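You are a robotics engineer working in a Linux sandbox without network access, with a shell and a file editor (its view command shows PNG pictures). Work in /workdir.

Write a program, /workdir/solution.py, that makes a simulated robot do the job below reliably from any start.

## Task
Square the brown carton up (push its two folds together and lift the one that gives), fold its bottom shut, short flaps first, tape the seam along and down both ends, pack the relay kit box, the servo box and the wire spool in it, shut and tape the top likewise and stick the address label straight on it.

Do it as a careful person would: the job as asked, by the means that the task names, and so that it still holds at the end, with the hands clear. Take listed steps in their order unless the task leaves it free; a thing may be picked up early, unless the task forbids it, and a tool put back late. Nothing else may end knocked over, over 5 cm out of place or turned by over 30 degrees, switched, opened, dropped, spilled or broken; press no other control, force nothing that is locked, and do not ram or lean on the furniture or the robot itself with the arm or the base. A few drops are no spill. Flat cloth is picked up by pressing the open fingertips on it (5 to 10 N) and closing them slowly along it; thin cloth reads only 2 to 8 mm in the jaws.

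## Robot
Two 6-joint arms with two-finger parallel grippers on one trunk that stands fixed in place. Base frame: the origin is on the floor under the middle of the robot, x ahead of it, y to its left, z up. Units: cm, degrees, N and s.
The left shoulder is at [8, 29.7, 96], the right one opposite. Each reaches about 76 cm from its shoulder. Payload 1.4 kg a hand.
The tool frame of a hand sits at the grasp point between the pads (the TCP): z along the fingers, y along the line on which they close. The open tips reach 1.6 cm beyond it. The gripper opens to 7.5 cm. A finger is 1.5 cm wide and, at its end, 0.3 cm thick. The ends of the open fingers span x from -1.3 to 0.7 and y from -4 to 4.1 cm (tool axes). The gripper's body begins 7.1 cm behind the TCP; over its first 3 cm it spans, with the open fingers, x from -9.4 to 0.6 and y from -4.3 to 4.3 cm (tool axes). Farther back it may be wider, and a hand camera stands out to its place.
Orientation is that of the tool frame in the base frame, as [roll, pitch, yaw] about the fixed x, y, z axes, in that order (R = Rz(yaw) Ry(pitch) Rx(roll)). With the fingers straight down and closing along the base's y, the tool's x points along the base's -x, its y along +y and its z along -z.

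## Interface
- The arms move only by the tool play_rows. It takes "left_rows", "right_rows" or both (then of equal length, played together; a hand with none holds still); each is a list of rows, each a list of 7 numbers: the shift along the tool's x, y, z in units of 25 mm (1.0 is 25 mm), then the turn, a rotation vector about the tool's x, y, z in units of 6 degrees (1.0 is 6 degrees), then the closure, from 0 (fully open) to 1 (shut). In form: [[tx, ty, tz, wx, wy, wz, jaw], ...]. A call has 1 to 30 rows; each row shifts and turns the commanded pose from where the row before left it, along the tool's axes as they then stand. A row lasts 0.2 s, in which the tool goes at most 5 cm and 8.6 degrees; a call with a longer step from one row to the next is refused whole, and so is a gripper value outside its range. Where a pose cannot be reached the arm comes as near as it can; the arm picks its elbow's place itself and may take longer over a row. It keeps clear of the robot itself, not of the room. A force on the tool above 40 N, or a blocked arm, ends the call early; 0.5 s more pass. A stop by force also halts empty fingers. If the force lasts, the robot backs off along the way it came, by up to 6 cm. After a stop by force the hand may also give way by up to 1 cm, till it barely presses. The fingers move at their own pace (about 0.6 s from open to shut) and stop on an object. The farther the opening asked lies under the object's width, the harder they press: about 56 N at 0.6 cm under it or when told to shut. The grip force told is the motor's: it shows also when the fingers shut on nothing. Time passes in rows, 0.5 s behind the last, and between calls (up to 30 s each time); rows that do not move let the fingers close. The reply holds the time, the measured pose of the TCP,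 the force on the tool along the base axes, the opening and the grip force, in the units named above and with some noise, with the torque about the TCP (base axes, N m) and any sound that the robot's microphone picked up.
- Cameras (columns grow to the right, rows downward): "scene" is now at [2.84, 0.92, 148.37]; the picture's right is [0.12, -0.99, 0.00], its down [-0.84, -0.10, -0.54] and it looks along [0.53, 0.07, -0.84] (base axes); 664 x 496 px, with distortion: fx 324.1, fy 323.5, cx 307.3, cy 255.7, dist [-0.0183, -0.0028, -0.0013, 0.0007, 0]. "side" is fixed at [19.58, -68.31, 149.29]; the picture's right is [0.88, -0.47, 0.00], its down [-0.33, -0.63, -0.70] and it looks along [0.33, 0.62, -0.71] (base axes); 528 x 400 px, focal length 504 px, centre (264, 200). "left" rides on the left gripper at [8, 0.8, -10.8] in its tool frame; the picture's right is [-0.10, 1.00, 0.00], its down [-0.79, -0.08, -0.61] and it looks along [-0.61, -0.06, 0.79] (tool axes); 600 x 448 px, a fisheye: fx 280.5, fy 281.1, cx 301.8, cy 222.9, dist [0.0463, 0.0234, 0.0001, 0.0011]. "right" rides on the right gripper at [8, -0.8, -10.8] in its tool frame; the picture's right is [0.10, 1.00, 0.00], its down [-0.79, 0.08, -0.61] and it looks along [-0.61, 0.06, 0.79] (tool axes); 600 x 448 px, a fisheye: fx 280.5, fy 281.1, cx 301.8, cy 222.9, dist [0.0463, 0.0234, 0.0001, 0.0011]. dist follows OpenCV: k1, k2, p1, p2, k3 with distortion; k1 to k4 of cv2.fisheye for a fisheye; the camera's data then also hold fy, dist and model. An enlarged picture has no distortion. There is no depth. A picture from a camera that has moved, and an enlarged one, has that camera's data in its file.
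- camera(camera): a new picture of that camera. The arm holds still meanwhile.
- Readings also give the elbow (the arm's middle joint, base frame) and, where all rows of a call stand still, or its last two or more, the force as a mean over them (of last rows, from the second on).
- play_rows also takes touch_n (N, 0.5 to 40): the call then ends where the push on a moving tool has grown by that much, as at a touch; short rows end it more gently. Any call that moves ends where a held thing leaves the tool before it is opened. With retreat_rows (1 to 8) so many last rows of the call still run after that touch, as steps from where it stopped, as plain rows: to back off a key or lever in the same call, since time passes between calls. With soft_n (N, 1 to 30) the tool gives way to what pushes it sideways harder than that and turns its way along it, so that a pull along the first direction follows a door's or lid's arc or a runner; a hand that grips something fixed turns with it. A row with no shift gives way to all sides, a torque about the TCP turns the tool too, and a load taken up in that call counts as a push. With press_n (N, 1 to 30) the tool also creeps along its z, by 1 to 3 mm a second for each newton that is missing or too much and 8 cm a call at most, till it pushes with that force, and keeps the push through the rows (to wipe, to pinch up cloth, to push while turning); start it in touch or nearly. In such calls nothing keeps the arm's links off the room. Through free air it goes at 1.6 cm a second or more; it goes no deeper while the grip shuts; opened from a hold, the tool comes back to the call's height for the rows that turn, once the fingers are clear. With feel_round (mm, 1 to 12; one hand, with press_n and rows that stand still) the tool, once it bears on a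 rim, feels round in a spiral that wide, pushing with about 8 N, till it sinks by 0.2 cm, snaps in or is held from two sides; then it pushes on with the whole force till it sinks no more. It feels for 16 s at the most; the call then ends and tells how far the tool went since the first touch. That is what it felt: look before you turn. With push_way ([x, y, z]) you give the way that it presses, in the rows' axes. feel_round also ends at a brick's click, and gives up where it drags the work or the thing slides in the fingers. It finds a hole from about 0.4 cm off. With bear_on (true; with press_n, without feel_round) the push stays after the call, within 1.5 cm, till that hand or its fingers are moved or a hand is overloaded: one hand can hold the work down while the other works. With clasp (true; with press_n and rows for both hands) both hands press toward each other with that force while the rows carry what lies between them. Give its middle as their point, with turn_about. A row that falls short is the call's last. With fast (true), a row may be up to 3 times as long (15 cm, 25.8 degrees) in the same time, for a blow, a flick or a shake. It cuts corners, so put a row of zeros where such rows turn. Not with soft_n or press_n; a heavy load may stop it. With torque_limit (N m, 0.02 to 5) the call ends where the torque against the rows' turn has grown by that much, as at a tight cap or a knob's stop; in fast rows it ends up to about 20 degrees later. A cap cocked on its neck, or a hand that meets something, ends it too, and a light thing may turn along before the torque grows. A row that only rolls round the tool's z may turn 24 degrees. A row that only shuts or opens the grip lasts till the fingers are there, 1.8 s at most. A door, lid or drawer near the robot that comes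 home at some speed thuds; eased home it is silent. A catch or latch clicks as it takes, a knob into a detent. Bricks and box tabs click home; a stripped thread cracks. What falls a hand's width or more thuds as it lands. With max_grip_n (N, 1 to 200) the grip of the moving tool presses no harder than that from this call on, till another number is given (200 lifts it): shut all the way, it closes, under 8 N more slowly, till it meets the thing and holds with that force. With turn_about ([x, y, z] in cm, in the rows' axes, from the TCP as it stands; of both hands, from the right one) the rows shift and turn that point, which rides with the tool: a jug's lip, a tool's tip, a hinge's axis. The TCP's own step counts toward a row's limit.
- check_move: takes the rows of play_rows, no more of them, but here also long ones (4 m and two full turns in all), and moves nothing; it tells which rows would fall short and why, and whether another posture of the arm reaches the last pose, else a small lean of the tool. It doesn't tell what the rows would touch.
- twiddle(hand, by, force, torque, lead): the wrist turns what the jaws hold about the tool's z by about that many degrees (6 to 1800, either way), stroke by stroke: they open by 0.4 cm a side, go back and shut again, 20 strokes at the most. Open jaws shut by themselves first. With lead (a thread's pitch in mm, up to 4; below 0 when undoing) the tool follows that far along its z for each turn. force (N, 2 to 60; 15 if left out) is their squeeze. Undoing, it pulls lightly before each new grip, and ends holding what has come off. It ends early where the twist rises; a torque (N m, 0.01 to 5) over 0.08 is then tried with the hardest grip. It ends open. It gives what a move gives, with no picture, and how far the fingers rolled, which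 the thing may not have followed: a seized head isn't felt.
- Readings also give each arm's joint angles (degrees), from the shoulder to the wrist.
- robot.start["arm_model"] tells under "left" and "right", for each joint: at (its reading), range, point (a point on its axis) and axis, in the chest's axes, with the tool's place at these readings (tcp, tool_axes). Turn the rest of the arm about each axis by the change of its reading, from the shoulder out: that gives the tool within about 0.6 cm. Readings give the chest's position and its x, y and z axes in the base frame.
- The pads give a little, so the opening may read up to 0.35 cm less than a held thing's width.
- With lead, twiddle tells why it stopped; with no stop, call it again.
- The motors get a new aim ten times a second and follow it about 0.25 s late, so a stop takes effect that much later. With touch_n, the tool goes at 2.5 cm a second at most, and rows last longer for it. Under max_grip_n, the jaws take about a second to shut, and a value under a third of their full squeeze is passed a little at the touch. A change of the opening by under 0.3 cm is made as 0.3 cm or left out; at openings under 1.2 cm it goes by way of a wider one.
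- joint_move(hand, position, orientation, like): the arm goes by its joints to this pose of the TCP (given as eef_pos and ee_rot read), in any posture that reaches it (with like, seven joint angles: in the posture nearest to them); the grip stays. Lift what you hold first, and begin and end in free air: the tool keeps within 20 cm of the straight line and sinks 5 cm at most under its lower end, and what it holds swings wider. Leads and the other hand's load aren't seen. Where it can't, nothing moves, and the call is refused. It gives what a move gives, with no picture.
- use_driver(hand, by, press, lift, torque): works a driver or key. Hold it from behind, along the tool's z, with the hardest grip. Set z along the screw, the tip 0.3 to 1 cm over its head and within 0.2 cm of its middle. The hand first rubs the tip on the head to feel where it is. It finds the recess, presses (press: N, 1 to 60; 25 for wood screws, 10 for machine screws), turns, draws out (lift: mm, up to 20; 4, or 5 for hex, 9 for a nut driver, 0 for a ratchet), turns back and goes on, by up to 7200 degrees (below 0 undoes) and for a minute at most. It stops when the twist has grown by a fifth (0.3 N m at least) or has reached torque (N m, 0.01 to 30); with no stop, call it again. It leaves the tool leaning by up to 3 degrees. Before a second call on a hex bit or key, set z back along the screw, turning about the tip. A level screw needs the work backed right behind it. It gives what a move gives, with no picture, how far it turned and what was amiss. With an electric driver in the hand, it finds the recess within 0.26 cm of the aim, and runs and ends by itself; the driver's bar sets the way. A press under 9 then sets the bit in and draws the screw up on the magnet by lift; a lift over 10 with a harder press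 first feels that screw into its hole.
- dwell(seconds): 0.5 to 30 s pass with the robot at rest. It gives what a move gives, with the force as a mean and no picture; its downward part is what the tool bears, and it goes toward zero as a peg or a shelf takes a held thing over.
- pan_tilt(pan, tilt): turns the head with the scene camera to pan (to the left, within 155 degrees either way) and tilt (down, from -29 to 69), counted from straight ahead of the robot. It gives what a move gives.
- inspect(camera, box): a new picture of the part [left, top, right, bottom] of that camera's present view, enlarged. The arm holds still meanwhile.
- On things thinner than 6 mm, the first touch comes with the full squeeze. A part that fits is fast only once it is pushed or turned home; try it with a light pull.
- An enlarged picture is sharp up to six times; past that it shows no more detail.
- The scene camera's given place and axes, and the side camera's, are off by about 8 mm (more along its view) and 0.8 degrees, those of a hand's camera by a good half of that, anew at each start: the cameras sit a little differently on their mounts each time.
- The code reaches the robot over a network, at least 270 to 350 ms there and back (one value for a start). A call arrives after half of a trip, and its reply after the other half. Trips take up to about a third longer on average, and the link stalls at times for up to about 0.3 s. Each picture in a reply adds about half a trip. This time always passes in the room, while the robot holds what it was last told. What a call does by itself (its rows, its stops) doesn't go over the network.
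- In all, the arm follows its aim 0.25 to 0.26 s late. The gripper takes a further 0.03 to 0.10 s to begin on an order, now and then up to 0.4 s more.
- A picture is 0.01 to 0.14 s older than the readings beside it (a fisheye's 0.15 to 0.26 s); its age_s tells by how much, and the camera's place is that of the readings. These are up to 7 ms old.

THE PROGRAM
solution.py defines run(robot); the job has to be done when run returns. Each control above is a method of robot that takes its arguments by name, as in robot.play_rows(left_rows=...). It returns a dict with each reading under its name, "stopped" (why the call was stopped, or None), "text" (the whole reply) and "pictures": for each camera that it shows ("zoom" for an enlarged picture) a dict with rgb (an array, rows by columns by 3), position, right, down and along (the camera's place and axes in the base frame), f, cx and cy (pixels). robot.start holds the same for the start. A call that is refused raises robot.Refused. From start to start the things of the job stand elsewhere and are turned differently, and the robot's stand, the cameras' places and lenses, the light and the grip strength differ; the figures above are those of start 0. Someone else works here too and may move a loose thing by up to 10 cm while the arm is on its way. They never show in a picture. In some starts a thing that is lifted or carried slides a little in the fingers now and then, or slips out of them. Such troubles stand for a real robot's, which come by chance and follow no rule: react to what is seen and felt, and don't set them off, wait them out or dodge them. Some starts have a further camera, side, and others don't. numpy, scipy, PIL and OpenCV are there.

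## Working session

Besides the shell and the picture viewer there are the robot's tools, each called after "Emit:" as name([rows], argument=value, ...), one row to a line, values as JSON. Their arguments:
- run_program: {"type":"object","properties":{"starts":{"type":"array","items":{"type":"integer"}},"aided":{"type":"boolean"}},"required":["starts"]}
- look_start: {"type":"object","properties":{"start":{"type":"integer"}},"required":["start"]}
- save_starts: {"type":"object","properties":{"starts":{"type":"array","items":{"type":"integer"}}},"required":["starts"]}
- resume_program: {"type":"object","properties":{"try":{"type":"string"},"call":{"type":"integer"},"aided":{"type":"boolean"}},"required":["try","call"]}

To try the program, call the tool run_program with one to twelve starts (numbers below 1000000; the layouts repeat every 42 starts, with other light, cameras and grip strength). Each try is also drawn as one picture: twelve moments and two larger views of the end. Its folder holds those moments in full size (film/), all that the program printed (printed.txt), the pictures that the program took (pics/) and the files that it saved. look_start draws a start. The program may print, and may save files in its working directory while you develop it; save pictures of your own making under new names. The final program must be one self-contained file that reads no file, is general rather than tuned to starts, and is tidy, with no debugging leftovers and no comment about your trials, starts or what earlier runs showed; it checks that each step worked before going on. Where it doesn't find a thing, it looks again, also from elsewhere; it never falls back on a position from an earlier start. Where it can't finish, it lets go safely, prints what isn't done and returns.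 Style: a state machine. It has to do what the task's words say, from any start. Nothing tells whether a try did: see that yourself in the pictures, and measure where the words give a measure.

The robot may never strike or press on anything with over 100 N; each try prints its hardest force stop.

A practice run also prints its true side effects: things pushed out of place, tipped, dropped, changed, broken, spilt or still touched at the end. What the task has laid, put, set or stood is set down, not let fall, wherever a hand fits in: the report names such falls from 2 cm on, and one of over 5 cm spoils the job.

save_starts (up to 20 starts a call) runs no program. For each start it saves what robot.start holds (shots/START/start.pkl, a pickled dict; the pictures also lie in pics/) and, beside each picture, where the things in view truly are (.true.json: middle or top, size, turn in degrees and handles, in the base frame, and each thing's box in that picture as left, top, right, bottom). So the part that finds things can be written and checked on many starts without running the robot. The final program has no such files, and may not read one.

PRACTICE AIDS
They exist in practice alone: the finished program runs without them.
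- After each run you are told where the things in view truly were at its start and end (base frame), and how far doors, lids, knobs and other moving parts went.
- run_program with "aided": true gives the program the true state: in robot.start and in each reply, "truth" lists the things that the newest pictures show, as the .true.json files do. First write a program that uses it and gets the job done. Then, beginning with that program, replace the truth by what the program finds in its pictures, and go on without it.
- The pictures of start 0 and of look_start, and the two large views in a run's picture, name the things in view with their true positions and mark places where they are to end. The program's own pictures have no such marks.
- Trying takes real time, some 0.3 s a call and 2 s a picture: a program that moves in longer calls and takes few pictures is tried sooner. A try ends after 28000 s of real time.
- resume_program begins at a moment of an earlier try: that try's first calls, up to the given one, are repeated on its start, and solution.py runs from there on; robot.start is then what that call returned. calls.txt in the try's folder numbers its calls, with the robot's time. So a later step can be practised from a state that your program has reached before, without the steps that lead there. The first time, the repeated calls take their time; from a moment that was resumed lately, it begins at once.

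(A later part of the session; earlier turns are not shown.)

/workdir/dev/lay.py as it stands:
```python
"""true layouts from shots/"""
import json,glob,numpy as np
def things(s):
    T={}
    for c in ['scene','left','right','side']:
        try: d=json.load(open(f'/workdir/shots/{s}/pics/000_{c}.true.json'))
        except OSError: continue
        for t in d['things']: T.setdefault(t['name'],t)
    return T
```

```bash
cd /workdir; cat src/k_job.py
```

```text
# ---------------------------------------------------------------- the job

SQUARING_PLACE, FLAP_PLACE, TAPING_PLACE = vec(44, -12, -90), vec(39, -4, -90), vec(42, -15, -49)
TIPPING_PLACE, PACKING_PLACE = vec(44, -10, -90), {LEFT: vec(38, -1, -130), RIGHT: vec(38, -2, -50)}


def thing_outline(shot, boxes, margin):
    mask = np.zeros_like(shot.free)
    for box in boxes:
        mask |= shot.area(box.centre + (CUBE * (box.half + margin)) @ box.R.T)
    return mask


class Job(Worker):
    """The state machine: each state does one step, checks it and names the next state."""

    def __init__(self, robot):
        super().__init__(robot)
        self.bottom_done, self.gun_home, self.packer, self.label_roll = False, None, LEFT, None

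    def survey(self):
        self.raise_arms()
        shots = self.eyes.calibrate()
        found = {}
        for name, finder in {'carton': find_flat, **FINDERS}.items():
            found[name] = next((place for place in map(finder, shots) if place is not None), None)
            if found[name] is None:
                raise Failed('the %s is not to be seen' % name)
        self.carton = Carton(found.pop('carton'), 90, 2)
        self.room.places.update(found)
        shot = max(shots, key=lambda shot: shot.axes[2] @ unit(self.carton.centre - shot.origin))
        known = thing_outline(shot, self.room.boxes()[1:] + [self.carton.hull(), PLATE], 1.2)
        self.room.edge = edge = find_edge(shot, self.carton.centre, known)
        left = rz(edge[2])[:2, 1]
        wall = max([place[:2] @ left + 12 for place in found.values()] + [vec(x, 43) @ left for x in (-15, 15)])
        self.room.places['wall'] = np.r_[edge[:2] + wall * left, edge[2]]
        leaflet = find_leaflet(shot, edge, known)
        if leaflet is not None:
            self.room.places['leaflet'] = leaflet
        self.gun_home, self.packer = found['gun'], LEFT if np.mean([found[name][1] for name in ITEMS]) > 0 else RIGHT
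        self.look()
        return 'square_up'

    # -- squaring up

    def square_up(self):
        if self.carton.corner > 30:
            return 'stand_up'
        plan = plan_squaring(self.room, self.carton) if abs(wrap(self.carton.place[2] + 90)) < 70 else None
        if not plan or plan.score < 0.3:
            goal, there = first_good(stations(self.room, self.carton, SQUARING_PLACE), lambda c: plan_squaring(self.room, c))
            if there and (not plan or there.score > plan.score + 0.3):
                self.drag(goal)
                return 'square_up'
        if not plan:
            raise Failed('there is no room to square the carton up')
        self.lift_fold(plan)
        self.raise_arms()
        self.look()
        if self.carton.corner < 30:
            raise Failed('the carton stayed flat')
        return 'stand_up'

    def lift_fold(self, plan):
        arms, flat = self.arms, self.carton
        along, R = flat.R[:, 0], {hand: plan.poses[hand][0][1] for hand in HANDS}
        tips = {hand: plan.poses[hand][0][0] + R[hand] @ TIP for hand in HANDS}
        arms.travel({hand: tip_at(tips[hand] + 5 * Z, R[hand]) for hand in HANDS}, 1)
        self.still_there()
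        arms.follow([{hand: tip_at(tips[hand] + 1.8 * Z, R[hand]) for hand in HANDS}], step=1.2)
        for hand in HANDS:
            arms.shift(hand, -3.3 * Z, step=0.5, touch_n=10)
            tips[hand][2] = arms.point(hand)[2]
        table, hover = tips[RIGHT][2], 0.55
        for inward in (0, 1, 2, 3, 3.7):
            arms.play({RIGHT: between(arms.aim[RIGHT], tip_at(tips[RIGHT] - inward * along + hover * Z, R[RIGHT]), 2)})
            hover += 0.6 * (table + 0.3 - arms.point(RIGHT)[2])
        tips = {LEFT: arms.point(LEFT), RIGHT: vec(*arms.point(RIGHT)[:2], table + hover)}

        def push(force, tip):
            goals = {LEFT: pressing(LEFT, tip_at(tips[LEFT], R[LEFT]), 0.7 * force * along - 3 * Z),
                     RIGHT: pressing(RIGHT, tip_at(tip, R[RIGHT]), -force * along)}
            return {hand: between(arms.aim[hand], goal, max(4, steps_between(arms.aim[hand], goal, 1.5, 4))) for hand, goal in goals.items()}

        arms.play(push(6, tips[RIGHT]))
        span, fold = (arms.point(RIGHT) - arms.point(LEFT)) @ along, tips[RIGHT] + 0.8 * Z
        for force in (6, 12, 17, 22, 27, 32):
            moved = arms.play(push(force, fold))
            if not moved or (arms.point(RIGHT) - arms.point(LEFT)) @ along < span - 3:
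                break
        fold[2] -= 0.8
        for angle, force in ((6, 14), (15, 10), (30, 7), (45, 6), (60, 5), (75, 4), (90, 3), (100, 2), (107, 2)):
            arms.play(push(force, fold_arc(flat, fold, [angle])[0]))
        arms.wait(6)
        arms.line(RIGHT, *[tip_at(tip + 0.6 * along, R[RIGHT]) for tip in fold_arc(flat, fold, (90, 75, 60, 45))], step=1.5)
        arms.follow([{LEFT: tip_at(tips[LEFT] + 2.5 * (Z - 0.7 * along), R[LEFT]),
                      RIGHT: tip_at(fold_arc(flat, fold, [45])[0] + 2 * along + 5 * Z, R[RIGHT])}], step=1.5)
        self.carton = flat.but(corner=60, place=flat.place - np.r_[along[:2] * (1 + WIDTH / 2 * (1 - cos(60))), 0])

    def drag(self, goal):
        """Slides the flat carton toward a goal, by at most 45 degrees."""
        flat, arms = self.carton, self.arms
        angle = wrap(goal.place[2] - flat.place[2])
        goal = goal.but(place=vec(*goal.place[:2], flat.place[2] + angle))
        goal = flat.toward(goal, 1 / np.ceil(abs(angle) / 45 + 0.01))
        plan = plan_drag(self.room, flat, goal)
        if not plan:
            raise Failed('the flat carton cannot be slid')
        above = lambda k, z: {hand: (poses[k][0] + z * Z, poses[k][1]) for hand, poses in plan.poses.items()}
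        arms.travel(above(0, 4), 1)
        self.still_there()
        arms.follow([above(0, 0.5)], step=1)
        arms.follow([{hand: pressing(hand, pose, -7 * Z) for hand, pose in above(k, 0).items()} for k in range(4)], step=0.8)
        arms.follow([above(3, 0.5), above(3, 4)], step=1)
        self.raise_arms()
        self.look(goal, flat)

    def stand_up(self):
        """Tips the lying carton so that its working end is on top."""
        if self.carton.tilt:
            tube = self.carton
            ideal = vec(*FLAP_PLACE[:2], tube.place[2] / 2 - 45)
            _, plan = first_good(stations(self.room, tube.but(tilt=0), ideal, 60), lambda c: plan_carry(self.room, tube, c), 1.2)
            if not plan:
                raise Failed('there is no room to stand the carton up')
            self.by_flaps(plan)
        if self.carton.tilt:
            raise Failed('the carton did not stand up')
        return 'pick' if self.bottom_done else 'true_up'

    def true_up(self):
        """Bends the corner creases past square until the tube stays square."""
        for seconds in (4, 15, 30):
            off = self.carton.corner - 90
            if abs(off) < 5:
                break
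            corner = WIDEST_CORNER + 3 if off < 0 else 60 - off / 2
            plan = self.bring(FLAP_PLACE, lambda c: plan_shear(self.room, c, corner), 0.3, 60)
            self.by_flaps(plan, 6, seconds)
        if abs(self.carton.corner - 90) > 9:
            raise Failed('the carton will not stay square')
        return 'fold_short'

    # -- folding and taping

    def fold_short(self):
        if self.carton.flaps[list(SHORT)].min() > 87:
            return 'fold_long'
        plan = self.bring(FLAP_PLACE, lambda c: plan_short(self.room, c), 0.7)
        self.approach(plan, 1 - PINCH_OPEN / 7.5)
        self.play(plan, range(1, 5), step=1.2)
        self.arms.grip(HANDS, 1 - PINCH_SHUT / 7.5)
        self.arms.wait(30)
        self.arms.grip(HANDS, 1 - PINCH_OPEN / 7.5)
        self.play(plan, [5], step=1.5)
        self.carton = self.carton.folded(SHORT, 90)
        self.raise_arms()
        self.look()
        if self.carton.flaps[list(SHORT)].min() < 84:
            raise Failed('a short flap springs back too far')
        return 'fold_long'

    def fold_long(self):
        """Folds one long flap down and holds it till it sets, while the other hand backs the carton."""
        if self.carton.flaps[list(LONG)].min() > 44:
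            return 'fetch_gun'
        self.bring(TAPING_PLACE, lambda c: weakest(plan_tape(self.room, c), lambda: plan_long(self.room, c)))
        walls, arms = facing_walls(self.carton, LONG), self.arms
        hand = RIGHT if self.carton.flaps[walls[RIGHT]] <= 44 else LEFT
        poses = plan_long(self.room, self.carton).poses
        arc, backing = poses[hand][:6], poses[OTHER[hand]][6]
        off = backing[0] + 2 * self.carton.outward(walls[OTHER[hand]]), backing[1]
        arms.travel({hand: arc[0], OTHER[hand]: off}, 1)
        self.still_there()
        arms.line(OTHER[hand], backing, step=0.7)
        force = vec(0, 4, 0)
        for angle in (*range(0, 91, 10), 90):
            axes = self.carton.folded([walls[hand]], angle).axes[4 + walls[hand]] * vec(1, -1, 1)
            tip = flap_arc(self.carton, walls[hand], [angle], LONG_RADIUS)[0]
            arms.line(hand, pressing(hand, tip_at(tip, arc[0][1]), axes @ force), step=0.6)
            force = np.clip(force + 3.5 * (tip - arms.point(hand)) @ axes, (-5, 2, -3), (5, 20, 6))
        arms.wait(25)
        arms.line(OTHER[hand], off, step=0.7)
        arms.line(hand, *arc[:0:-1], step=1.2)
        self.raise_arms()
        self.look(self.carton.folded([walls[hand]], 52))
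        if self.carton.flaps[walls[hand]] <= 44:
            raise Failed('a long flap springs back too far')
        return 'fold_long'

    def fetch_gun(self):
        self.bring(TAPING_PLACE, lambda c: plan_tape(self.room, c), 0.3)
        self.find('gun')
        for _ in range(3):
            plan = plan_gun_grasp(self.room, self.carton, self.room.places['gun'], WORK_GRIP)
            if plan and plan.score > 0.6:
                self.take_gun(WORK_GRIP)
                self.arms.line(RIGHT, laden(plan.poses[RIGHT][2], WORK_GRIP), step=1.5)
                return 'tape'
            parking = plan_gun_parking(self.room, self.carton)
            if parking is not None:
                self.move_gun(parking)
        raise Failed('the gun cannot be taken in hand')

    def tape(self):
        arms, plan = self.arms, plan_tape(self.room, self.carton)
        if not plan:
            raise Failed('there is no room to tape the carton')
        stroke, left = Stroke(arms, self.carton.folded(WALLS, 90)), plan.poses[LEFT]
        arms.travel({RIGHT: stroke.command(*GUN_COURSE[0])})
        stroke.go(*GUN_COURSE[0])
        self.eyes.from_hand(RIGHT)
        self.eyes.close_up(arms.point(RIGHT, in_tool(WORK_GRIP, ROLL)), 18)
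        arms.travel({LEFT: left[0]}, 0)
        self.still_there()
        arms.line(LEFT, left[1], step=0.6)
        arms.line(LEFT, left[2], pressing(LEFT, left[2], -18 * Z), step=0.4, jaw=0.35, jaws_over=(0, 0.5))
        self.eyes.close_up(self.carton.centre, 24)
        level = stroke.up_far_end()
        arms.line(LEFT, left[2], left[1], step=0.6)
        arms.line(LEFT, left[3], step=1, jaw=1)
        arms.line(LEFT, pressing(LEFT, left[4], -15 * Z), step=0.5)
        stroke.down_near_end(level)
        stroke.away()
        arms.line(LEFT, left[4], left[3], step=0.6)
        self.carton = stroke.carton
        self.raise_arms(LEFT)
        self.set_down(RIGHT)
        self.raise_arms()
        self.look()
        if self.carton.flaps[list(LONG)].min() < 80:
            raise Failed('the tape does not hold the flaps')
        return 'return_gun' if self.bottom_done else 'turn_over'

    def turn_over(self):
        """Lays the carton on its side, open end toward the robot."""
        if self.carton.tilt == 0:
            self.by_clasp(self.bring(TIPPING_PLACE, lambda c: abs(c.place[2] + 90) < 25 and plan_clasp(self.room, c, c.but(tilt=-90)), 0.7))
        if self.carton.tilt != -90:
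            raise Failed('the carton did not tip over')
        self.carton, self.bottom_done = self.carton.other_end(), True
        return 'stand_up'

    # -- packing

    def unpacked(self):
        return next((name for name in ITEMS if name not in self.carton.contents), None)

    def take_item(self, name, plan, grip):
        (hand, poses), = plan.poses.items()
        self.take_up(hand, name, grip, poses, grip_width(name, grip))
        self.arms.line(hand, poses[2], step=1.5)
        return hand

    def pick(self):
        name, hand = self.unpacked(), self.packer
        if name is None:
            return 'fold_short'
        self.find(name)
        if not packing_picks(self.room, None, name, hand):
            return 'shift'
        plan = self.bring(PACKING_PLACE[hand], lambda c: plan_item(self.room, c, name, hand), 0.3)
        self.take_item(name, plan, plan.goal)
        return 'put'

    def shift(self):
        """Sets a thing that lies badly for packing down in a better spot."""
        name = self.unpacked()
        plan = self.bring(PACKING_PLACE[self.packer], lambda c: plan_shift(self.room, c, name, self.packer), 0.1)
        grip, spot = plan.goal
        self.set_down(self.take_item(name, plan, grip), spot)
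        self.raise_arms()
        return 'pick'

    def put(self):
        (hand, (name, grip, _)), = self.held.items()
        plan = plan_put(self.room, self.carton, name, hand, grip)
        if not plan:
            raise Failed('there is no room for the %s in the carton' % name)
        self.approach(plan, None)
        self.eyes.from_hand(hand)
        self.play(plan, range(1, 5), step=1)
        self.play(plan, [5], step=0.6)
        self.eyes.from_hand(hand)
        self.let_go(hand, self.arms.opening(hand) + LET_GO)
        self.play(plan, range(4, -1, -1), step=1.2)
        self.eyes.from_hand(hand)
        self.carton = self.carton.but(contents={**self.carton.contents, name: plan.goal})
        self.raise_arms()
        self.look()
        return 'pick'

    # -- finishing

    def return_gun(self):
        self.find('gun')
        for _ in range(3):
            place = self.room.places['gun']
            if np.linalg.norm(placed(ROLL, place) - placed(ROLL, self.gun_home)) < 2 and abs(wrap(place[2] - self.gun_home[2])) < 10:
                return 'peel'
            self.move_gun(self.gun_home)
        raise Failed('the gun is not back in its place')

    def peel(self):
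        self.find('label')
        plan, arms = self.bring(TAPING_PLACE, lambda c: plan_label(self.room, c), 0.4), self.arms
        arms.travel({LEFT: plan.poses[LEFT][0]}, 0.35)
        self.close_look(LEFT, 'label')
        self.play(plan, (1, 2), step=0.5)
        self.eyes.from_hand(LEFT)
        arms.grip([LEFT], 1)
        self.play(plan, (3, 4, 5), step=0.5)
        self.eyes.from_hand(LEFT)
        self.label_roll, arms.load[LEFT] = plan.goal, LABEL_BALLS * vec(1, np.sign(plan.poses[LEFT][0][1][2, 1]), 1, 1)
        return 'stick'

    def stick(self):
        arms, plan = self.arms, plan_stick(self.room, self.carton, self.label_roll)
        if not plan:
            raise Failed('there is no room to stick the label on')
        left, right = plan.poses[LEFT], plan.poses[RIGHT]
        arms.travel({LEFT: left[0]})
        self.still_there()
        self.eyes.close_up(arms.point(LEFT), 12)
        self.eyes.from_hand(LEFT)
        arms.line(LEFT, *left[1:5], step=0.5)
        self.eyes.close_up(arms.point(LEFT), 12)
        arms.load[LEFT] = ()
        arms.travel({RIGHT: right[4]}, 1)
        arms.line(RIGHT, right[5], pressing(RIGHT, right[5], -6 * Z), step=0.5)
        arms.line(LEFT, left[5], step=0.15, jaw=0.84, jaws_over=(0, 1))
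        arms.line(LEFT, *left[6:], step=0.5)
        arms.line(RIGHT, right[5], right[7], step=0.5)
        self.raise_arms()
        self.look()
        return None
```

```bash
cd /workdir; nproc; free -g | head -2; ls runs | tail -12; ls dev; cat dev/t_put.py dev/t_close.py dev/t_surv.py dev/x_trace.py dev/looks.py
```

```text
2
               total        used        free      shared  buff/cache   available
Mem:               3           0           3           0           0           3
052_start18
053_start11
053_start53
054_start0
054_start11
055_start0
055_start11
056_start11
057_start11
058_start11
059_start11
060_start11
__pycache__
coll.py
d.py
ex.py
harness.py
lay.py
layouts.py
lib0.py
lib1.py
looks.py
mock.py
mock2.py
mock_extra.py
old_room_for.txt
prog.py
scan_clasp.py
scan_over.py
state
surv.py
t_body.py
t_cal.py
t_close.py
t_fit.py
t_fit2.py
t_pack.py
t_plan1.py
t_plan2.py
t_plan3.py
t_put.py
t_slot.py
t_static.py
t_surv.py
t_tips.py
x_old.py
x_trace.py
import sys,pickle; sys.path.insert(0,'dev')
from prog import *
exec(open('dev/harness.py').read())
def load(run):
    f=open('runs/%s/looks.pkl'%run.replace('_','_start'),'rb'); L=[]
    while True:
        try: L.append(pickle.load(f))
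        except EOFError: return L
if __name__=='__main__':
  L=load(sys.argv[1])
  for i,e in enumerate(L):
    if e[1]!='put' or e[0]=='scene': continue
    c=Carton(*e[8]); t=true_carton(e[9],c,True) or c; h='left'
    loc=lambda p,c=t:(np.array(p)-c.at(0,0,-DEPTH/2))@c.R
    p,R=e[7][h]; a,Ra=e[10]['aim'][h]
    print(i,e[0],'carton',t.place-c.place,t.flaps[:4].round(),'aim',loc(a),'meas',loc(p),'z',R[:,2]@t.R*57,'err',rotvec(R@Ra.T)@t.R,'open',e[10]['opening'][h],
          [(n[:3],loc(e[9][n]['centre']),e[9][n].get('tilt',0)) for n in ITEMS if n in e[9] and np.abs(loc(e[9][n]['centre']))[:2].max()<10])
import sys; sys.path.insert(0,'dev')
from t_put import *
def shot_of(e):
    pic=dict(e[2]); pic['rgb']=cv2.imdecode(pic['rgb'],1)
    return Shot(pic) if e[0]=='hand' else Shot(pic,e[3],e[4],e[5]+vec(0,0,0,.8))
if __name__=='__main__':
  L=load('058_11')
  for i,name in ((5,'gun'),(7,'gun'),(23,'relay kit box'),(28,'relay kit box'),(36,'servo box'),(45,SPOOL),(28,SPOOL)):
    e=L[i]; s=shot_of(e); T=e[9]
    if name=='gun':
        t=T['red tape gun']; true=np.r_[t['handles'][0][:2],t['yaw']+4]
        print(i,e[6][name],true,[s.fit(b,cuboid(HANDLE,GUN_HEIGHT*Z),[e[6][name][2]]) for b in s.blobs(opened(s.colour('red'),2),20,200)])
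    else:
        t=T[name]; true=np.r_[t['centre'][:2],t['yaw']]
        print(i,e[6][name],true,find_item(s,name))
  for i in (32,41,50):
    e=L[i]; s=shot_of(e)
    for name in ITEMS:
        if name in e[9]: print(i,name,e[9][name]['centre'],e[9][name]['yaw'],find_item(s,name,FLOOR,1.0))
import sys; sys.path[:0]=['/workdir/dev']
from prog import *
import pickle
np.set_printoptions(precision=1,suppress=True,linewidth=170,legacy='1.25')
def shots_of(s):
    L=pickle.load(open('runs/051_start%d/log.pkl'%s,'rb')); balls=np.vstack([arm_balls(h,inverse(h,*L[0][1][h])[0],7.5) for h in HANDS])+vec(0,0,0,.8)
    S=[]; g=None; T={}
    for k in (0,3,2,1):
        S.append(Shot(L[k][3]['scene'],grey=g,arms=balls)); g=S[-1].grey
        for t in L[k][2]: T.setdefault(t['name'],t)
    m=find_mount(S,S[0].free)
    return [x.mounted(m) for x in S],T
if __name__=='__main__':
  ims=[]
  for s in (9,21,27,40):
    S,T=shots_of(s)
    for name,f in {'carton':find_flat,**FINDERS}.items():
        t=T.get({'carton':'brown carton inside','gun':'red tape gun','label':'address label'}.get(name,name),{})
        print(s,name,t.get('handles',[t.get('centre')])[0],t.get('yaw'),[f(x) for x in S])
    ims+=[S[0].picture['rgb'][:,:,::-1]]
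  cv2.imwrite('view/m.png',np.vstack([np.hstack(ims[:2]),np.hstack(ims[2:])]))
def true_gun(job, T):
    t = T.get('red tape gun')
    if not t: return None
    H = np.array(t['handles'][0]); d = np.array(t['centre']) - H; G0 = job.arms.pose(RIGHT)[1] @ WORK_GRIP.R.T @ rz(-4)
    def res(v):
        G = turn(v) @ G0; hd = vec(cos(t['yaw']), sin(t['yaw']), 0)
        return np.r_[(G @ vec(9.4, 1.8, 0) - d) / .05, (G[2, 2] - cos(t['tilt'])) / .006, np.cross(hd, G[:, 0])[2] / .006, v / 10]
    G = turn(optimize.least_squares(res, np.zeros(3)).x) @ G0 @ rz(4)
    return H, G
_go = Stroke.go
def traced(s, x, z, e, push=(0, 0), step=0.5):
    n = len(JOB[0].robot.heard)
    r = _go(s, x, z, e, push, step)
    job = JOB[0]; heard = job.robot.heard[n:]
    reply = job.robot.robot.camera(camera='right'); job.robot.n += 1
    T = {t['name']: t for t in reply.get('truth') or []}
    g = true_gun(job, T); tc = true_carton(T, s.carton, job.bottom_done)
    out = 'go %.1f %.1f e%d %s sd%.1f m%s' % (x, z, e, push, s.side, s.where())
    if g:
        G = s.carton.R.T @ g[1]
        out += ' T%s e%d y%d r%d' % ((g[0] + g[1] @ ROLLER - s.carton.on_top(0, 0)) @ s.carton.R, np.degrees(np.arctan2(-G[2, 0], G[2, 1])), heading(np.cross(Z, G[:, 2])), np.degrees(np.arcsin(G[2, 2])))
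    if tc: out += ' c%s f%s' % (np.r_[((tc.centre - s.carton.centre) @ s.carton.R)[:2], tc.place[2] - s.carton.place[2]], tc.flaps[[0, 2]].round().astype(int))
    print(out, *heard)
    return r
Stroke.go = traced
JOB = []
def RESUMED(job): JOB.append(job)
import sys,pickle,glob; sys.path[:0]=['/workdir/dev']
from prog import *
np.set_printoptions(precision=1,suppress=True,linewidth=200,legacy='1.25')
def entries(run):
    out=[]
    with open(run+'/looks.pkl','rb') as fh:
        while True:
            try: out.append(pickle.load(fh))
            except EOFError: return out
def shot_of(e):
    pic=dict(e[2]); pic['rgb']=cv2.imdecode(pic['rgb'],1)
    return Shot(pic,e[3] if e[0]!='hand' else np.zeros(6),e[4] if e[0]!='hand' else None,e[5]+vec(0,0,0,.8) if e[0]!='hand' else np.zeros((0,4)))
def show(c): return '%s t%d c%.0f f%s' % (c.place, c.tilt, c.corner, c.flaps.round().astype(int))
def draw(im,shot,c,col=(0,255,0)):
    for P in c.points: cv2.polylines(im,[shot.pixels((P[[0,1,5,4]]+P[[2,3,7,6]])/2).round().astype(np.int32)],True,col,1)
def sheet(ims,cols,size=(400,300)):
    ims=[cv2.resize(i,size,interpolation=cv2.INTER_AREA) for i in ims]; ims+=[0*ims[0]]*(-len(ims)%cols)
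    cv2.imwrite('/workdir/view/m.png',np.vstack([np.hstack(ims[i:i+cols]) for i in range(0,len(ims),cols)]))
def bgr(e): return shot_of(e).picture['rgb'][:,:,::-1].copy()
if __name__=='__main__':
    ims=[]
    for a in sys.argv[1:]:
        if a.isdigit(): continue
        run,_,idx=a.partition(':'); E=entries(glob.glob('/workdir/runs/'+run.replace('_','_start'))[0])
        if not idx: print(run,' '.join('%d:%s@%d%s'%(k,e[1],e[10]['n'],{'zoom':'','scene':'W'}.get(e[0],'H')) for k,e in enumerate(E))); continue
        for k in eval('np.r_[%s]'%idx):
            e=E[k]; im=bgr(e); cv2.putText(im,'%d %s @%d'%(k,e[1],e[10]['n']),(5,28),0,1,(0,0,255),2); ims.append(im)
    cols=int(sys.argv[-1]) if sys.argv[-1].isdigit() else 3
    if ims: sheet(ims,cols,(1500//cols,1125//cols) if cols>2 else (664,496))
```

```bash
cd /workdir; cat dev/mock2.py dev/mock_extra.py; python3 dev/looks.py 059_11; python3 dev/looks.py 060_11
```

```text
"""kinematic dry run of solution.py (dev build) on layouts: python3 dev/mock2.py STATE s1 s2 ..."""
import sys,os,tempfile,time,types,io,contextlib
sys.path.insert(0,'/workdir/dev')
import layouts
import numpy as np
M=types.ModuleType('sol'); exec(compile(open('/workdir/solution.py').read(),'/workdir/solution.py','exec'),M.__dict__)
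from scipy.spatial.transform import Rotation
class Robot:
    class Refused(Exception): pass
    def __init__(s):
        s.P={h:M.forward(h,M.RAISED)[2:] for h in M.HANDS}; s.j={h:0 for h in M.HANDS}; s.t=0; s.start=s.rep()
    def rep(s,stopped=None):
        r=dict(time_s=s.t,stopped=stopped,text='heard: rip, snap',pictures={})
        for h in M.HANDS:
            r[h+'_eef_pos']=list(s.P[h][0]); r[h+'_ee_rot']=list(Rotation.from_matrix(s.P[h][1]).as_euler('xyz',degrees=True)); r[h+'_grip_width']=max(.3,7.5*(1-s.j[h])); r[h+'_grip_force']=0; r[h+'_force']=[0,0,0]; r[h+'_torque']=[0,0,0]
        return r
    def play_rows(s,**k):
        for h in M.HANDS:
            for w in k.get(h+'_rows',[]):
                assert np.linalg.norm(w[:3])<=2.001 and np.linalg.norm(w[3:6])<=8.6/6 and 0<=w[6]<=1,w
                p,R=s.P[h]; s.P[h]=(p+R@w[:3]*2.5,R@M.turn(np.array(w[3:6])*6)); s.j[h]=w[6]
                m=M.inverse(h,*s.P[h])[1]
                if m<0: s.bad=min(getattr(s,'bad',0),m)
        s.t+=.8+.2*max(len(k.get(h+'_rows',[])) for h in M.HANDS)
        return s.rep()
    def dwell(s,seconds): s.t+=seconds; return s.rep()
class MockJob(M.Job):
    def look(s,expected): s.carton=expected; s.robot.t+=1.5
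    def bring(s,*a,**k):
        p=M.Job.bring(s,*a,**k); print(' [%s %.1f]'%(s.carton.place.round(0),p.score),end=''); return p
if os.path.exists('/workdir/dev/mock_extra.py'): exec(open('/workdir/dev/mock_extra.py').read())
for n in map(int,sys.argv[2:]):
    job=MockJob(Robot()); r,flat=layouts.layout(n); job.room.places,job.room.edge=r.places,r.edge; job.carton=M.Carton(flat.place,90,2); job.gun_home=r.places['gun']; job.packer='right' if n==21 else 'left'
    st='square_up'; print(n,end=''); c0=time.process_time()
    for k in range(60):
        if not st or st==sys.argv[1]: break
        t0=time.process_time(); print(' |',st,end='')
        try: st=getattr(job,st)()
        except M.Failed as e: print(' FAILED',e,end=''); break
        if time.process_time()-t0>6: print(' (%.0fs)'%(time.process_time()-t0),end='')
        if getattr(job.robot,'bad',0): print(' REACH%.0f'%job.robot.bad,end=''); job.robot.bad=0
    print('  t=%d cpu=%d'%(job.robot.t,time.process_time()-c0),flush=True)
class MockJob(MockJob):
    def look(s,*g): s.carton=g[0] if g else s.carton; s.robot.t+=1.5
    def still_there(s): pass
    def find(s,n): pass
    def close_look(s,*a): return np.zeros(3)
    def take_up(s,hand,name,grip,poses,width): s.robot.w=width; M.Job.take_up(s,hand,name,grip,poses,width); s.robot.w=.3
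    def __init__(s,r):
        M.Job.__init__(s,r); s.eyes.close_up=s.eyes.from_hand=lambda *a:None
_rep=Robot.rep
def rep(s,stopped=None):
    r=_rep(s,stopped)
    for h in M.HANDS: r[h+'_grip_width']=max(getattr(s,'w',.3),r[h+'_grip_width'])
    return r
Robot.rep=rep
059_11 0:tape@176H 1:tape@178W 2:tape@179 3:tape@182W 4:tape@183 5:tape@186 6:tape@265 7:fetch_gun@266
060_11 0:tape@177H 1:tape@179W 2:tape@180 3:tape@183W 4:tape@184 5:tape@187 6:tape@266
```

```bash
cd /workdir; python3 dev/looks.py 059_11:2,4,5,6 2
```

```text
(no output)
```

View /workdir/view/m.png

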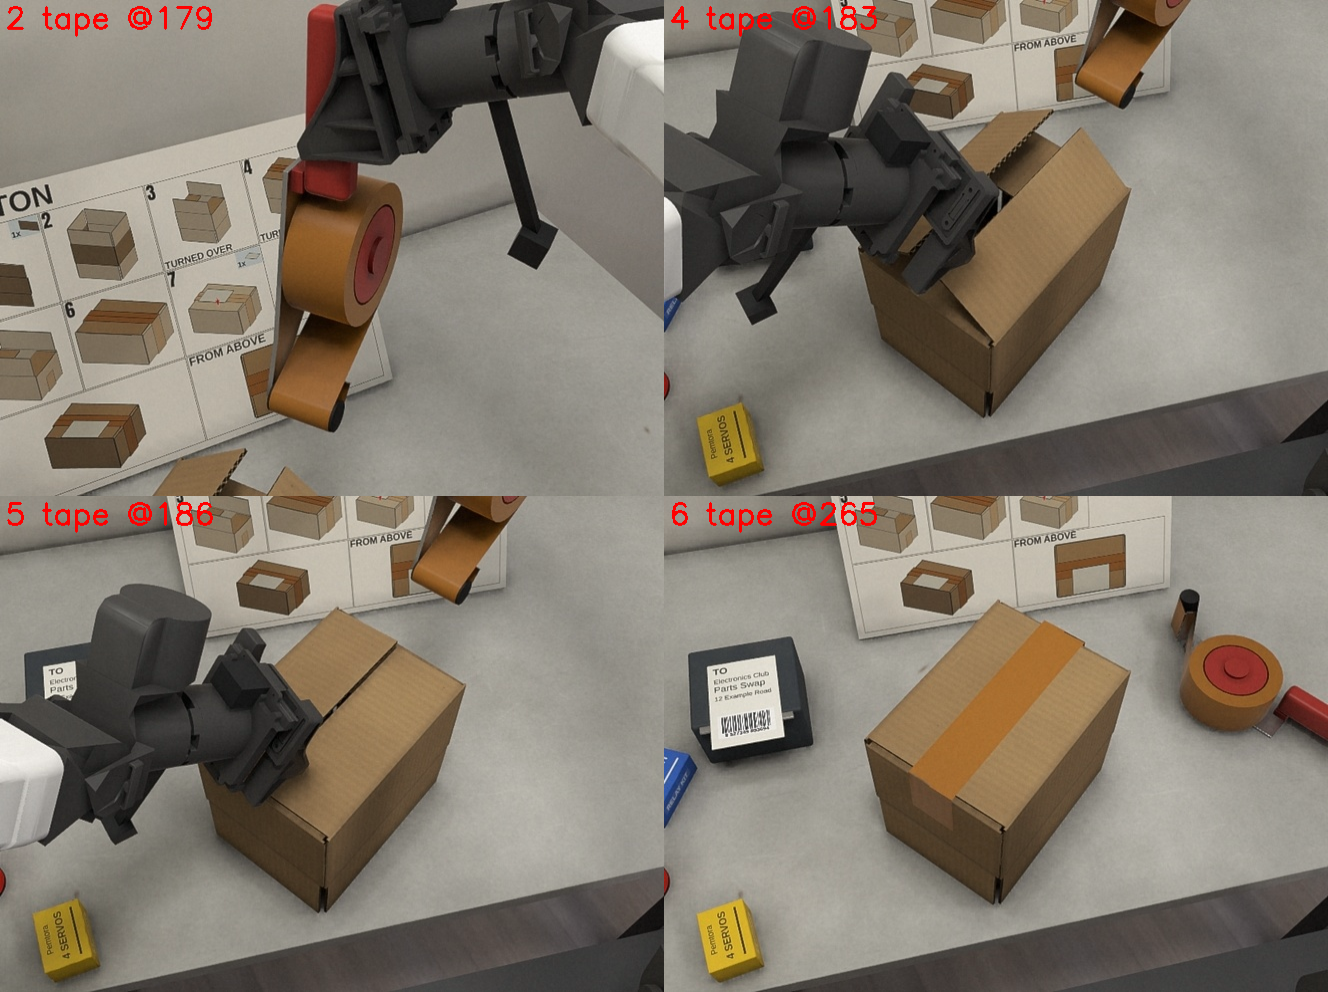

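```bash
cd /workdir; cat runs/059_start11/printed.txt | cut -c1-150
```

```text
tape @171 t=494
go 15.5 5.0 e92 (0, 0) sd0.1 m[15.2 -0.2  5.2] T[15.1 -0.9  5.4] e92 y1 r0 c[-0.   0.1 -0.4] f[53 53]
go 15.0 -5.5 e92 (0, 0) sd0.2 m[14.7 -0.4 -5.6] T[15.  -0.7 -5.4] e92 y-1 r1 c[-0.   0.2 -0.5] f[90 86]
go 14.0 -5.5 e92 (0, 0) sd0.2 m[13.8 -0.1 -5.5] T[13.9 -1.  -5.5] e92 y2 r1 c[-0.   0.2 -0.5] f[90 86]
go 12.0 -5.5 e92 (-7, 0) sd0.3 m[11.4 -0.1 -5.5] T[12.2 -0.6 -5.5] e91 y-1 r1 c[-0.   0.2 -0.5] f[90 86]
go 11.4 -1.0 e92 (-7, 0) sd0.3 m[10.9  0.1 -1.2] T[11.7 -0.5 -1.1] e91 y0 r1 c[-0.4  0.2 -0.8] f[90 87] rip, rip
go 10.9 -0.6 e92 (-4.4, 0) sd0.2 m[11.1  0.1 -0.6] T[11.8 -0.6 -0.6] e90 y0 r1 c[-0.3  0.2 -0.6] f[90 87]
go 10.9 -0.2 e92 (-3.8, 0) sd0.1 m[11.4  0.3 -0.1] T[12.3 -0.5 -0.1] e89 y0 r0 c[-0.   0.2 -0.4] f[90 87]
go 10.9 0.2 e92 (-3.1999999999999997, 0) sd-0.0 m[11.   0.4  0.5] T[11.7 -0.1  0.5] e90 y0 r0 c[-0.   0.2 -0.5] f[90 87] rip
go 10.9 0.6 e92 (-2.5999999999999996, 0) sd-0.1 m[10.9  0.2  1. ] T[11.6 -0.3  1. ] e90 y-3 r0 c[-0.   0.2 -0.4] f[90 87]
go 10.9 1.0 e92 (-2.5, 0) sd-0.0 m[ 9.1 -0.2  1.5] T[ 9.  -0.7  1.6] e95 y-1 r1 c[-0.   0.2 -0.4] f[90 87]
go 8.9 1.5 e90 (0, -7) sd0.2 m[ 7.9 -0.6  1.3] T[ 8.1 -1.2  1.5] e91 y0 r1 c[-0.   0.2 -0.6] f[90 87] rip
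go 7.0 1.3 e86 (0, -8) sd0.3 m[ 6.6 -0.4  1. ] T[ 7.  -1.1  1.3] e86 y0 r2 c[-0.   0.2 -0.6] f[90 89] rip
go 5.0 1.0 e82 (0, -8) sd0.3 m[5.  0.1 1. ] T[ 5.4 -0.5  1.2] e81 y-1 r0 c[-0.   0.2 -0.6] f[90 89]
go 3.0 1.0 e78 (0, -8) sd0.3 m[3.2 0.1 1. ] T[ 3.7 -0.5  1.3] e76 y-1 r0 c[-0.   0.2 -0.6] f[90 90] rip
go 1.0 1.0 e67 (0, -8) sd0.3 m[ 1.5 -0.1  0.9] T[ 1.9 -0.7  1.2] e65 y-2 r0 c[-0.   0.2 -0.6] f[90 90] rip
go -1.0 0.9 e57 (0, -8) sd0.4 m[-0.4 -0.4  0.8] T[ 0.1 -1.1  1.3] e54 y-2 r0 c[-0.   0.2 -0.6] f[90 90] rip
go -3.0 0.8 e47 (0, -8) sd0.6 m[-2.2 -0.5  0.8] T[-1.6 -1.   1.2] e43 y-1 r1 c[-0.   0.2 -0.6] f[90 90] rip
go -5.0 0.8 e37 (0, -8) sd0.7 m[-4.3 -0.3  0.7] T[-3.8 -1.   1.3] e33 y-1 r1 c[-0.   0.2 -0.6] f[90 90] rip, rip
go -7.0 0.7 e27 (0, -8) sd0.7 m[-6.3 -0.   0.7] T[-5.7 -0.8  1.4] e22 y-1 r0 c[-0.   0.2 -0.6] f[90 90] rip
go -8.0 0.7 e27 (0, -8) sd0.5 m[-7.6  0.5  0.7] T[-7.1 -0.2  1.3] e23 y-1 r0 c[-0.   0.2 -0.6] f[90 90]
go -8.5 0.7 e27 (0, -8) sd0.3 m[-8.3  0.5  0.7] T[-7.7 -0.2  1.3] e23 y0 r0 c[-0.   0.2 -0.6] f[90 90] rip
go -9.0 0.7 e27 (0, -8) sd0.2 m[-8.9  0.5  0.7] T[-8.4 -0.1  1.4] e23 y0 r0 c[-0.   0.2 -0.6] f[90 90]
go -9.5 0.7 e27 (0, -8) sd0.1 m[-9.4  0.3  0.7] T[-8.9 -0.3  1.2] e24 y0 r0 c[-0.   0.2 -0.6] f[90 90] rip
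go -10.0 0.7 e27 (0, -8) sd-0.0 m[-9.9  0.2  0.7] T[-9.5 -0.3  1.3] e23 y0 r0 c[-0.   0.2 -0.6] f[90 90]
go -10.5 0.7 e27 (0, -8) sd-0.1 m[-10.5   0.1   0.7] T[-10.   -0.3   1.3] e23 y0 r0 c[-0.   0.2 -0.6] f[90 90]
go -11.0 0.7 e27 (0, -8) sd-0.2 m[-11.8   0.4   0.2] T[-13.5   0.4  -1.5] e31 y0 r-2 c[-0.   0.2 -0.6] f[90 90]
go -11.5 0.7 e27 (0, -8) sd-0.6 m[-14.5   1.   -2. ] T[-13.9   0.7  -1.7] e31 y0 r-2 c[-0.   0.2 -0.6] f[90 90]
go -14.5 -1.9 e27 (0, 0) sd-0.4 m[-14.8  -0.5  -2.3] T[-14.3  -0.9  -1.9] e25 y0 r-1 c[-0.   0.2 -0.6] f[90 90]
go -14.5 -2.1 e27 (7, 0) sd0.4 m[-12.   -2.2  -0.2] T[-11.9  -2.5   0.2] e19 y-3 r0 c[-0.   0.2 -0.6] f[90 90]
go -12.0 -6.5 e27 (7, 0) sd0.6 m[-11.   -0.6  -6.1] T[-11.   -0.8  -5.8] e24 y-1 r-1 c[1.  0.4 2.5] f[90 90] rip
go -12.0 -6.5 e40 (5, 0) sd0.6 m[-11.1   0.   -6.1] T[-11.   -0.2  -6. ] e37 y-2 r-1 c[1.  0.4 2.5] f[90 90]
go -12.0 -6.5 e48 (5, 0) sd0.5 m[-11.1   0.3  -6.1] T[-10.9  -0.2  -5.9] e44 y-2 r-1 c[1.  0.4 2.5] f[90 90] snap
go -16.0 -1.0 e56 (0, 0) sd0.2 m[-15.9   0.7  -0.9] T[-15.5   0.2  -0.9] e54 y-1 r0 c[1.  0.4 2.5] f[90 90]
go -16.0 6.0 e56 (0, 0) sd0.0 m[-16.1   0.6   6.3] T[-15.5  -0.    6.4] e54 y-1 r-1 c[1.  0.4 2.5] f[90 90]
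  see [ 41.7 -12.8 -48.5] t0 c88 f[ 82  38  63 125   0   0   0   0] off [ 1.1 -0.5  2.4]
tape: the tape does not hold the flaps
  see [ 41.7 -12.8 -48.5] t0 c90 f[ 85  38  63 -18   0   0   0   0] off [0. 0. 0.]
end fetch_gun @267 t=665 rip, rip rip rip rip rip rip rip rip rip, rip rip rip rip rip snap
```

```bash
cd /workdir; grep -rhi "left the\|slip" runs/*/calls.txt runs/*/printed.txt | cut -c1-220 | sort | uniq -c | sort -rn | head -5; head -c 900 runs/058_start11/calls.txt; ls runs/058_start11; cat dev/layouts.py | head -40
```

```text
      2 STOP stopped in row 8 (right hand): the held thing left the tool; the commanded pose is now the measured one
      1   STOP@76 stopped in row 4 (right hand): the held thing left the tool; the commanded pose is now the measured one
      1   STOP@355 stopped in row 2 (right hand): the held thing left the tool; the commanded pose is now the measured one
1 1.0 s play_rows
2 5.7 s play_rows
3 7.1 s pan_tilt
4 7.5 s camera
5 9.5 s pan_tilt
6 9.9 s camera
7 11.9 s pan_tilt
8 12.3 s camera
9 14.6 s pan_tilt
10 15.0 s camera
11 17.4 s inspect
12 20.4 s play_rows
13 26.5 s play_rows
14 26.9 s inspect
15 29.2 s play_rows
16 30.7 s play_rows
17 32.8 s play_rows
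18 34.1 s play_rows
19 35.5 s play_rows
20 36.8 s play_rows
21 38.1 s play_rows
22 39.4 s play_rows
23 41.1 s play_rows
24 42.8 s play_rows
25 44.6 s play_rows
26 46.3 s play_rows
27 48.0 s play_rows
28 49.6 s play_rows
29 51.3 s play_rows
30 53.1 s play_rows
31 54.8 s play_rows
32 56.4 s play_rows
33 58.3 s play_rows
34 60.0 s play_rows
35 61.6 s play_rows
36 63.3 s play_rows
37 65.0 s play_rows
38 66.7 s play_rows
39 73.5 s dwell
40 77.1 s play_rows
41 78.7 s play_rows
42 83.7 s play_rows
43 84.8 s joint_move
44 86.0 s joint_move
45 86.4 s inspect
46 89.5 s play_rows
47 96.0 s play_rowscalls.txt
film
film.png
looks.pkl
pics
printed.txt
solution.py
state4.pkl
"""rooms for offline planning"""
import sys; sys.path[:0]=['/workdir/dev']
from prog import *
import lay,surv
np.set_printoptions(precision=2,suppress=True,linewidth=170,legacy='1.25')
def layout(s):
    T=lay.things(s)
    if s in surv.S: T={**surv.truth(s),**T}
    r=Room()
    for n in ITEMS: r.places[n]=vec(*T[n]['centre'][:2],T[n]['yaw'])
    t=T['address label']; r.places['label']=vec(*t['centre'][:2],t['yaw']+90)
    t=T['brown carton inside']; h=t['yaw']; c=np.array(t['top'])+rz(h)@vec(7.5,4.5,0); flat=Carton(vec(c[0],c[1],h),90,2)
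    th={9:40,27:40,21:-42}.get(s,0)
    n=rz(th)@X; d=min((flat.points.reshape(-1,3)@n).min()-2,min(r.places[k][:2]@n[:2] for k in ITEMS)-5); r.edge=vec(*(d*n)[:2],th)
    t=T.get('red tape gun')
    if t: g=np.array(t['centre'])-rz(t['yaw']+4)@vec(9.5,1.15,0); r.places['gun']=vec(g[0],g[1],t['yaw']+4)
    else:
        g=flat.centre+rz(th)@vec(-4,-32,0); r.places['gun']=vec(g[0],g[1],th+12)
    l=d*n+rz(th)@vec(41,flat.centre@rz(th)@Y-10,0); r.places['leaflet']=vec(l[0],l[1],th)
    y=max((rz(-th)@vec(*p[:2],0))[1] for p in r.places.values())+14; y=max(y,(rz(-th)@vec(15,43,0))[1],(rz(-th)@vec(-15,43,0))[1]); w=rz(th)@vec(40,y,0); r.places['wall']=vec(w[0],w[1],th)
    return r,flat
```

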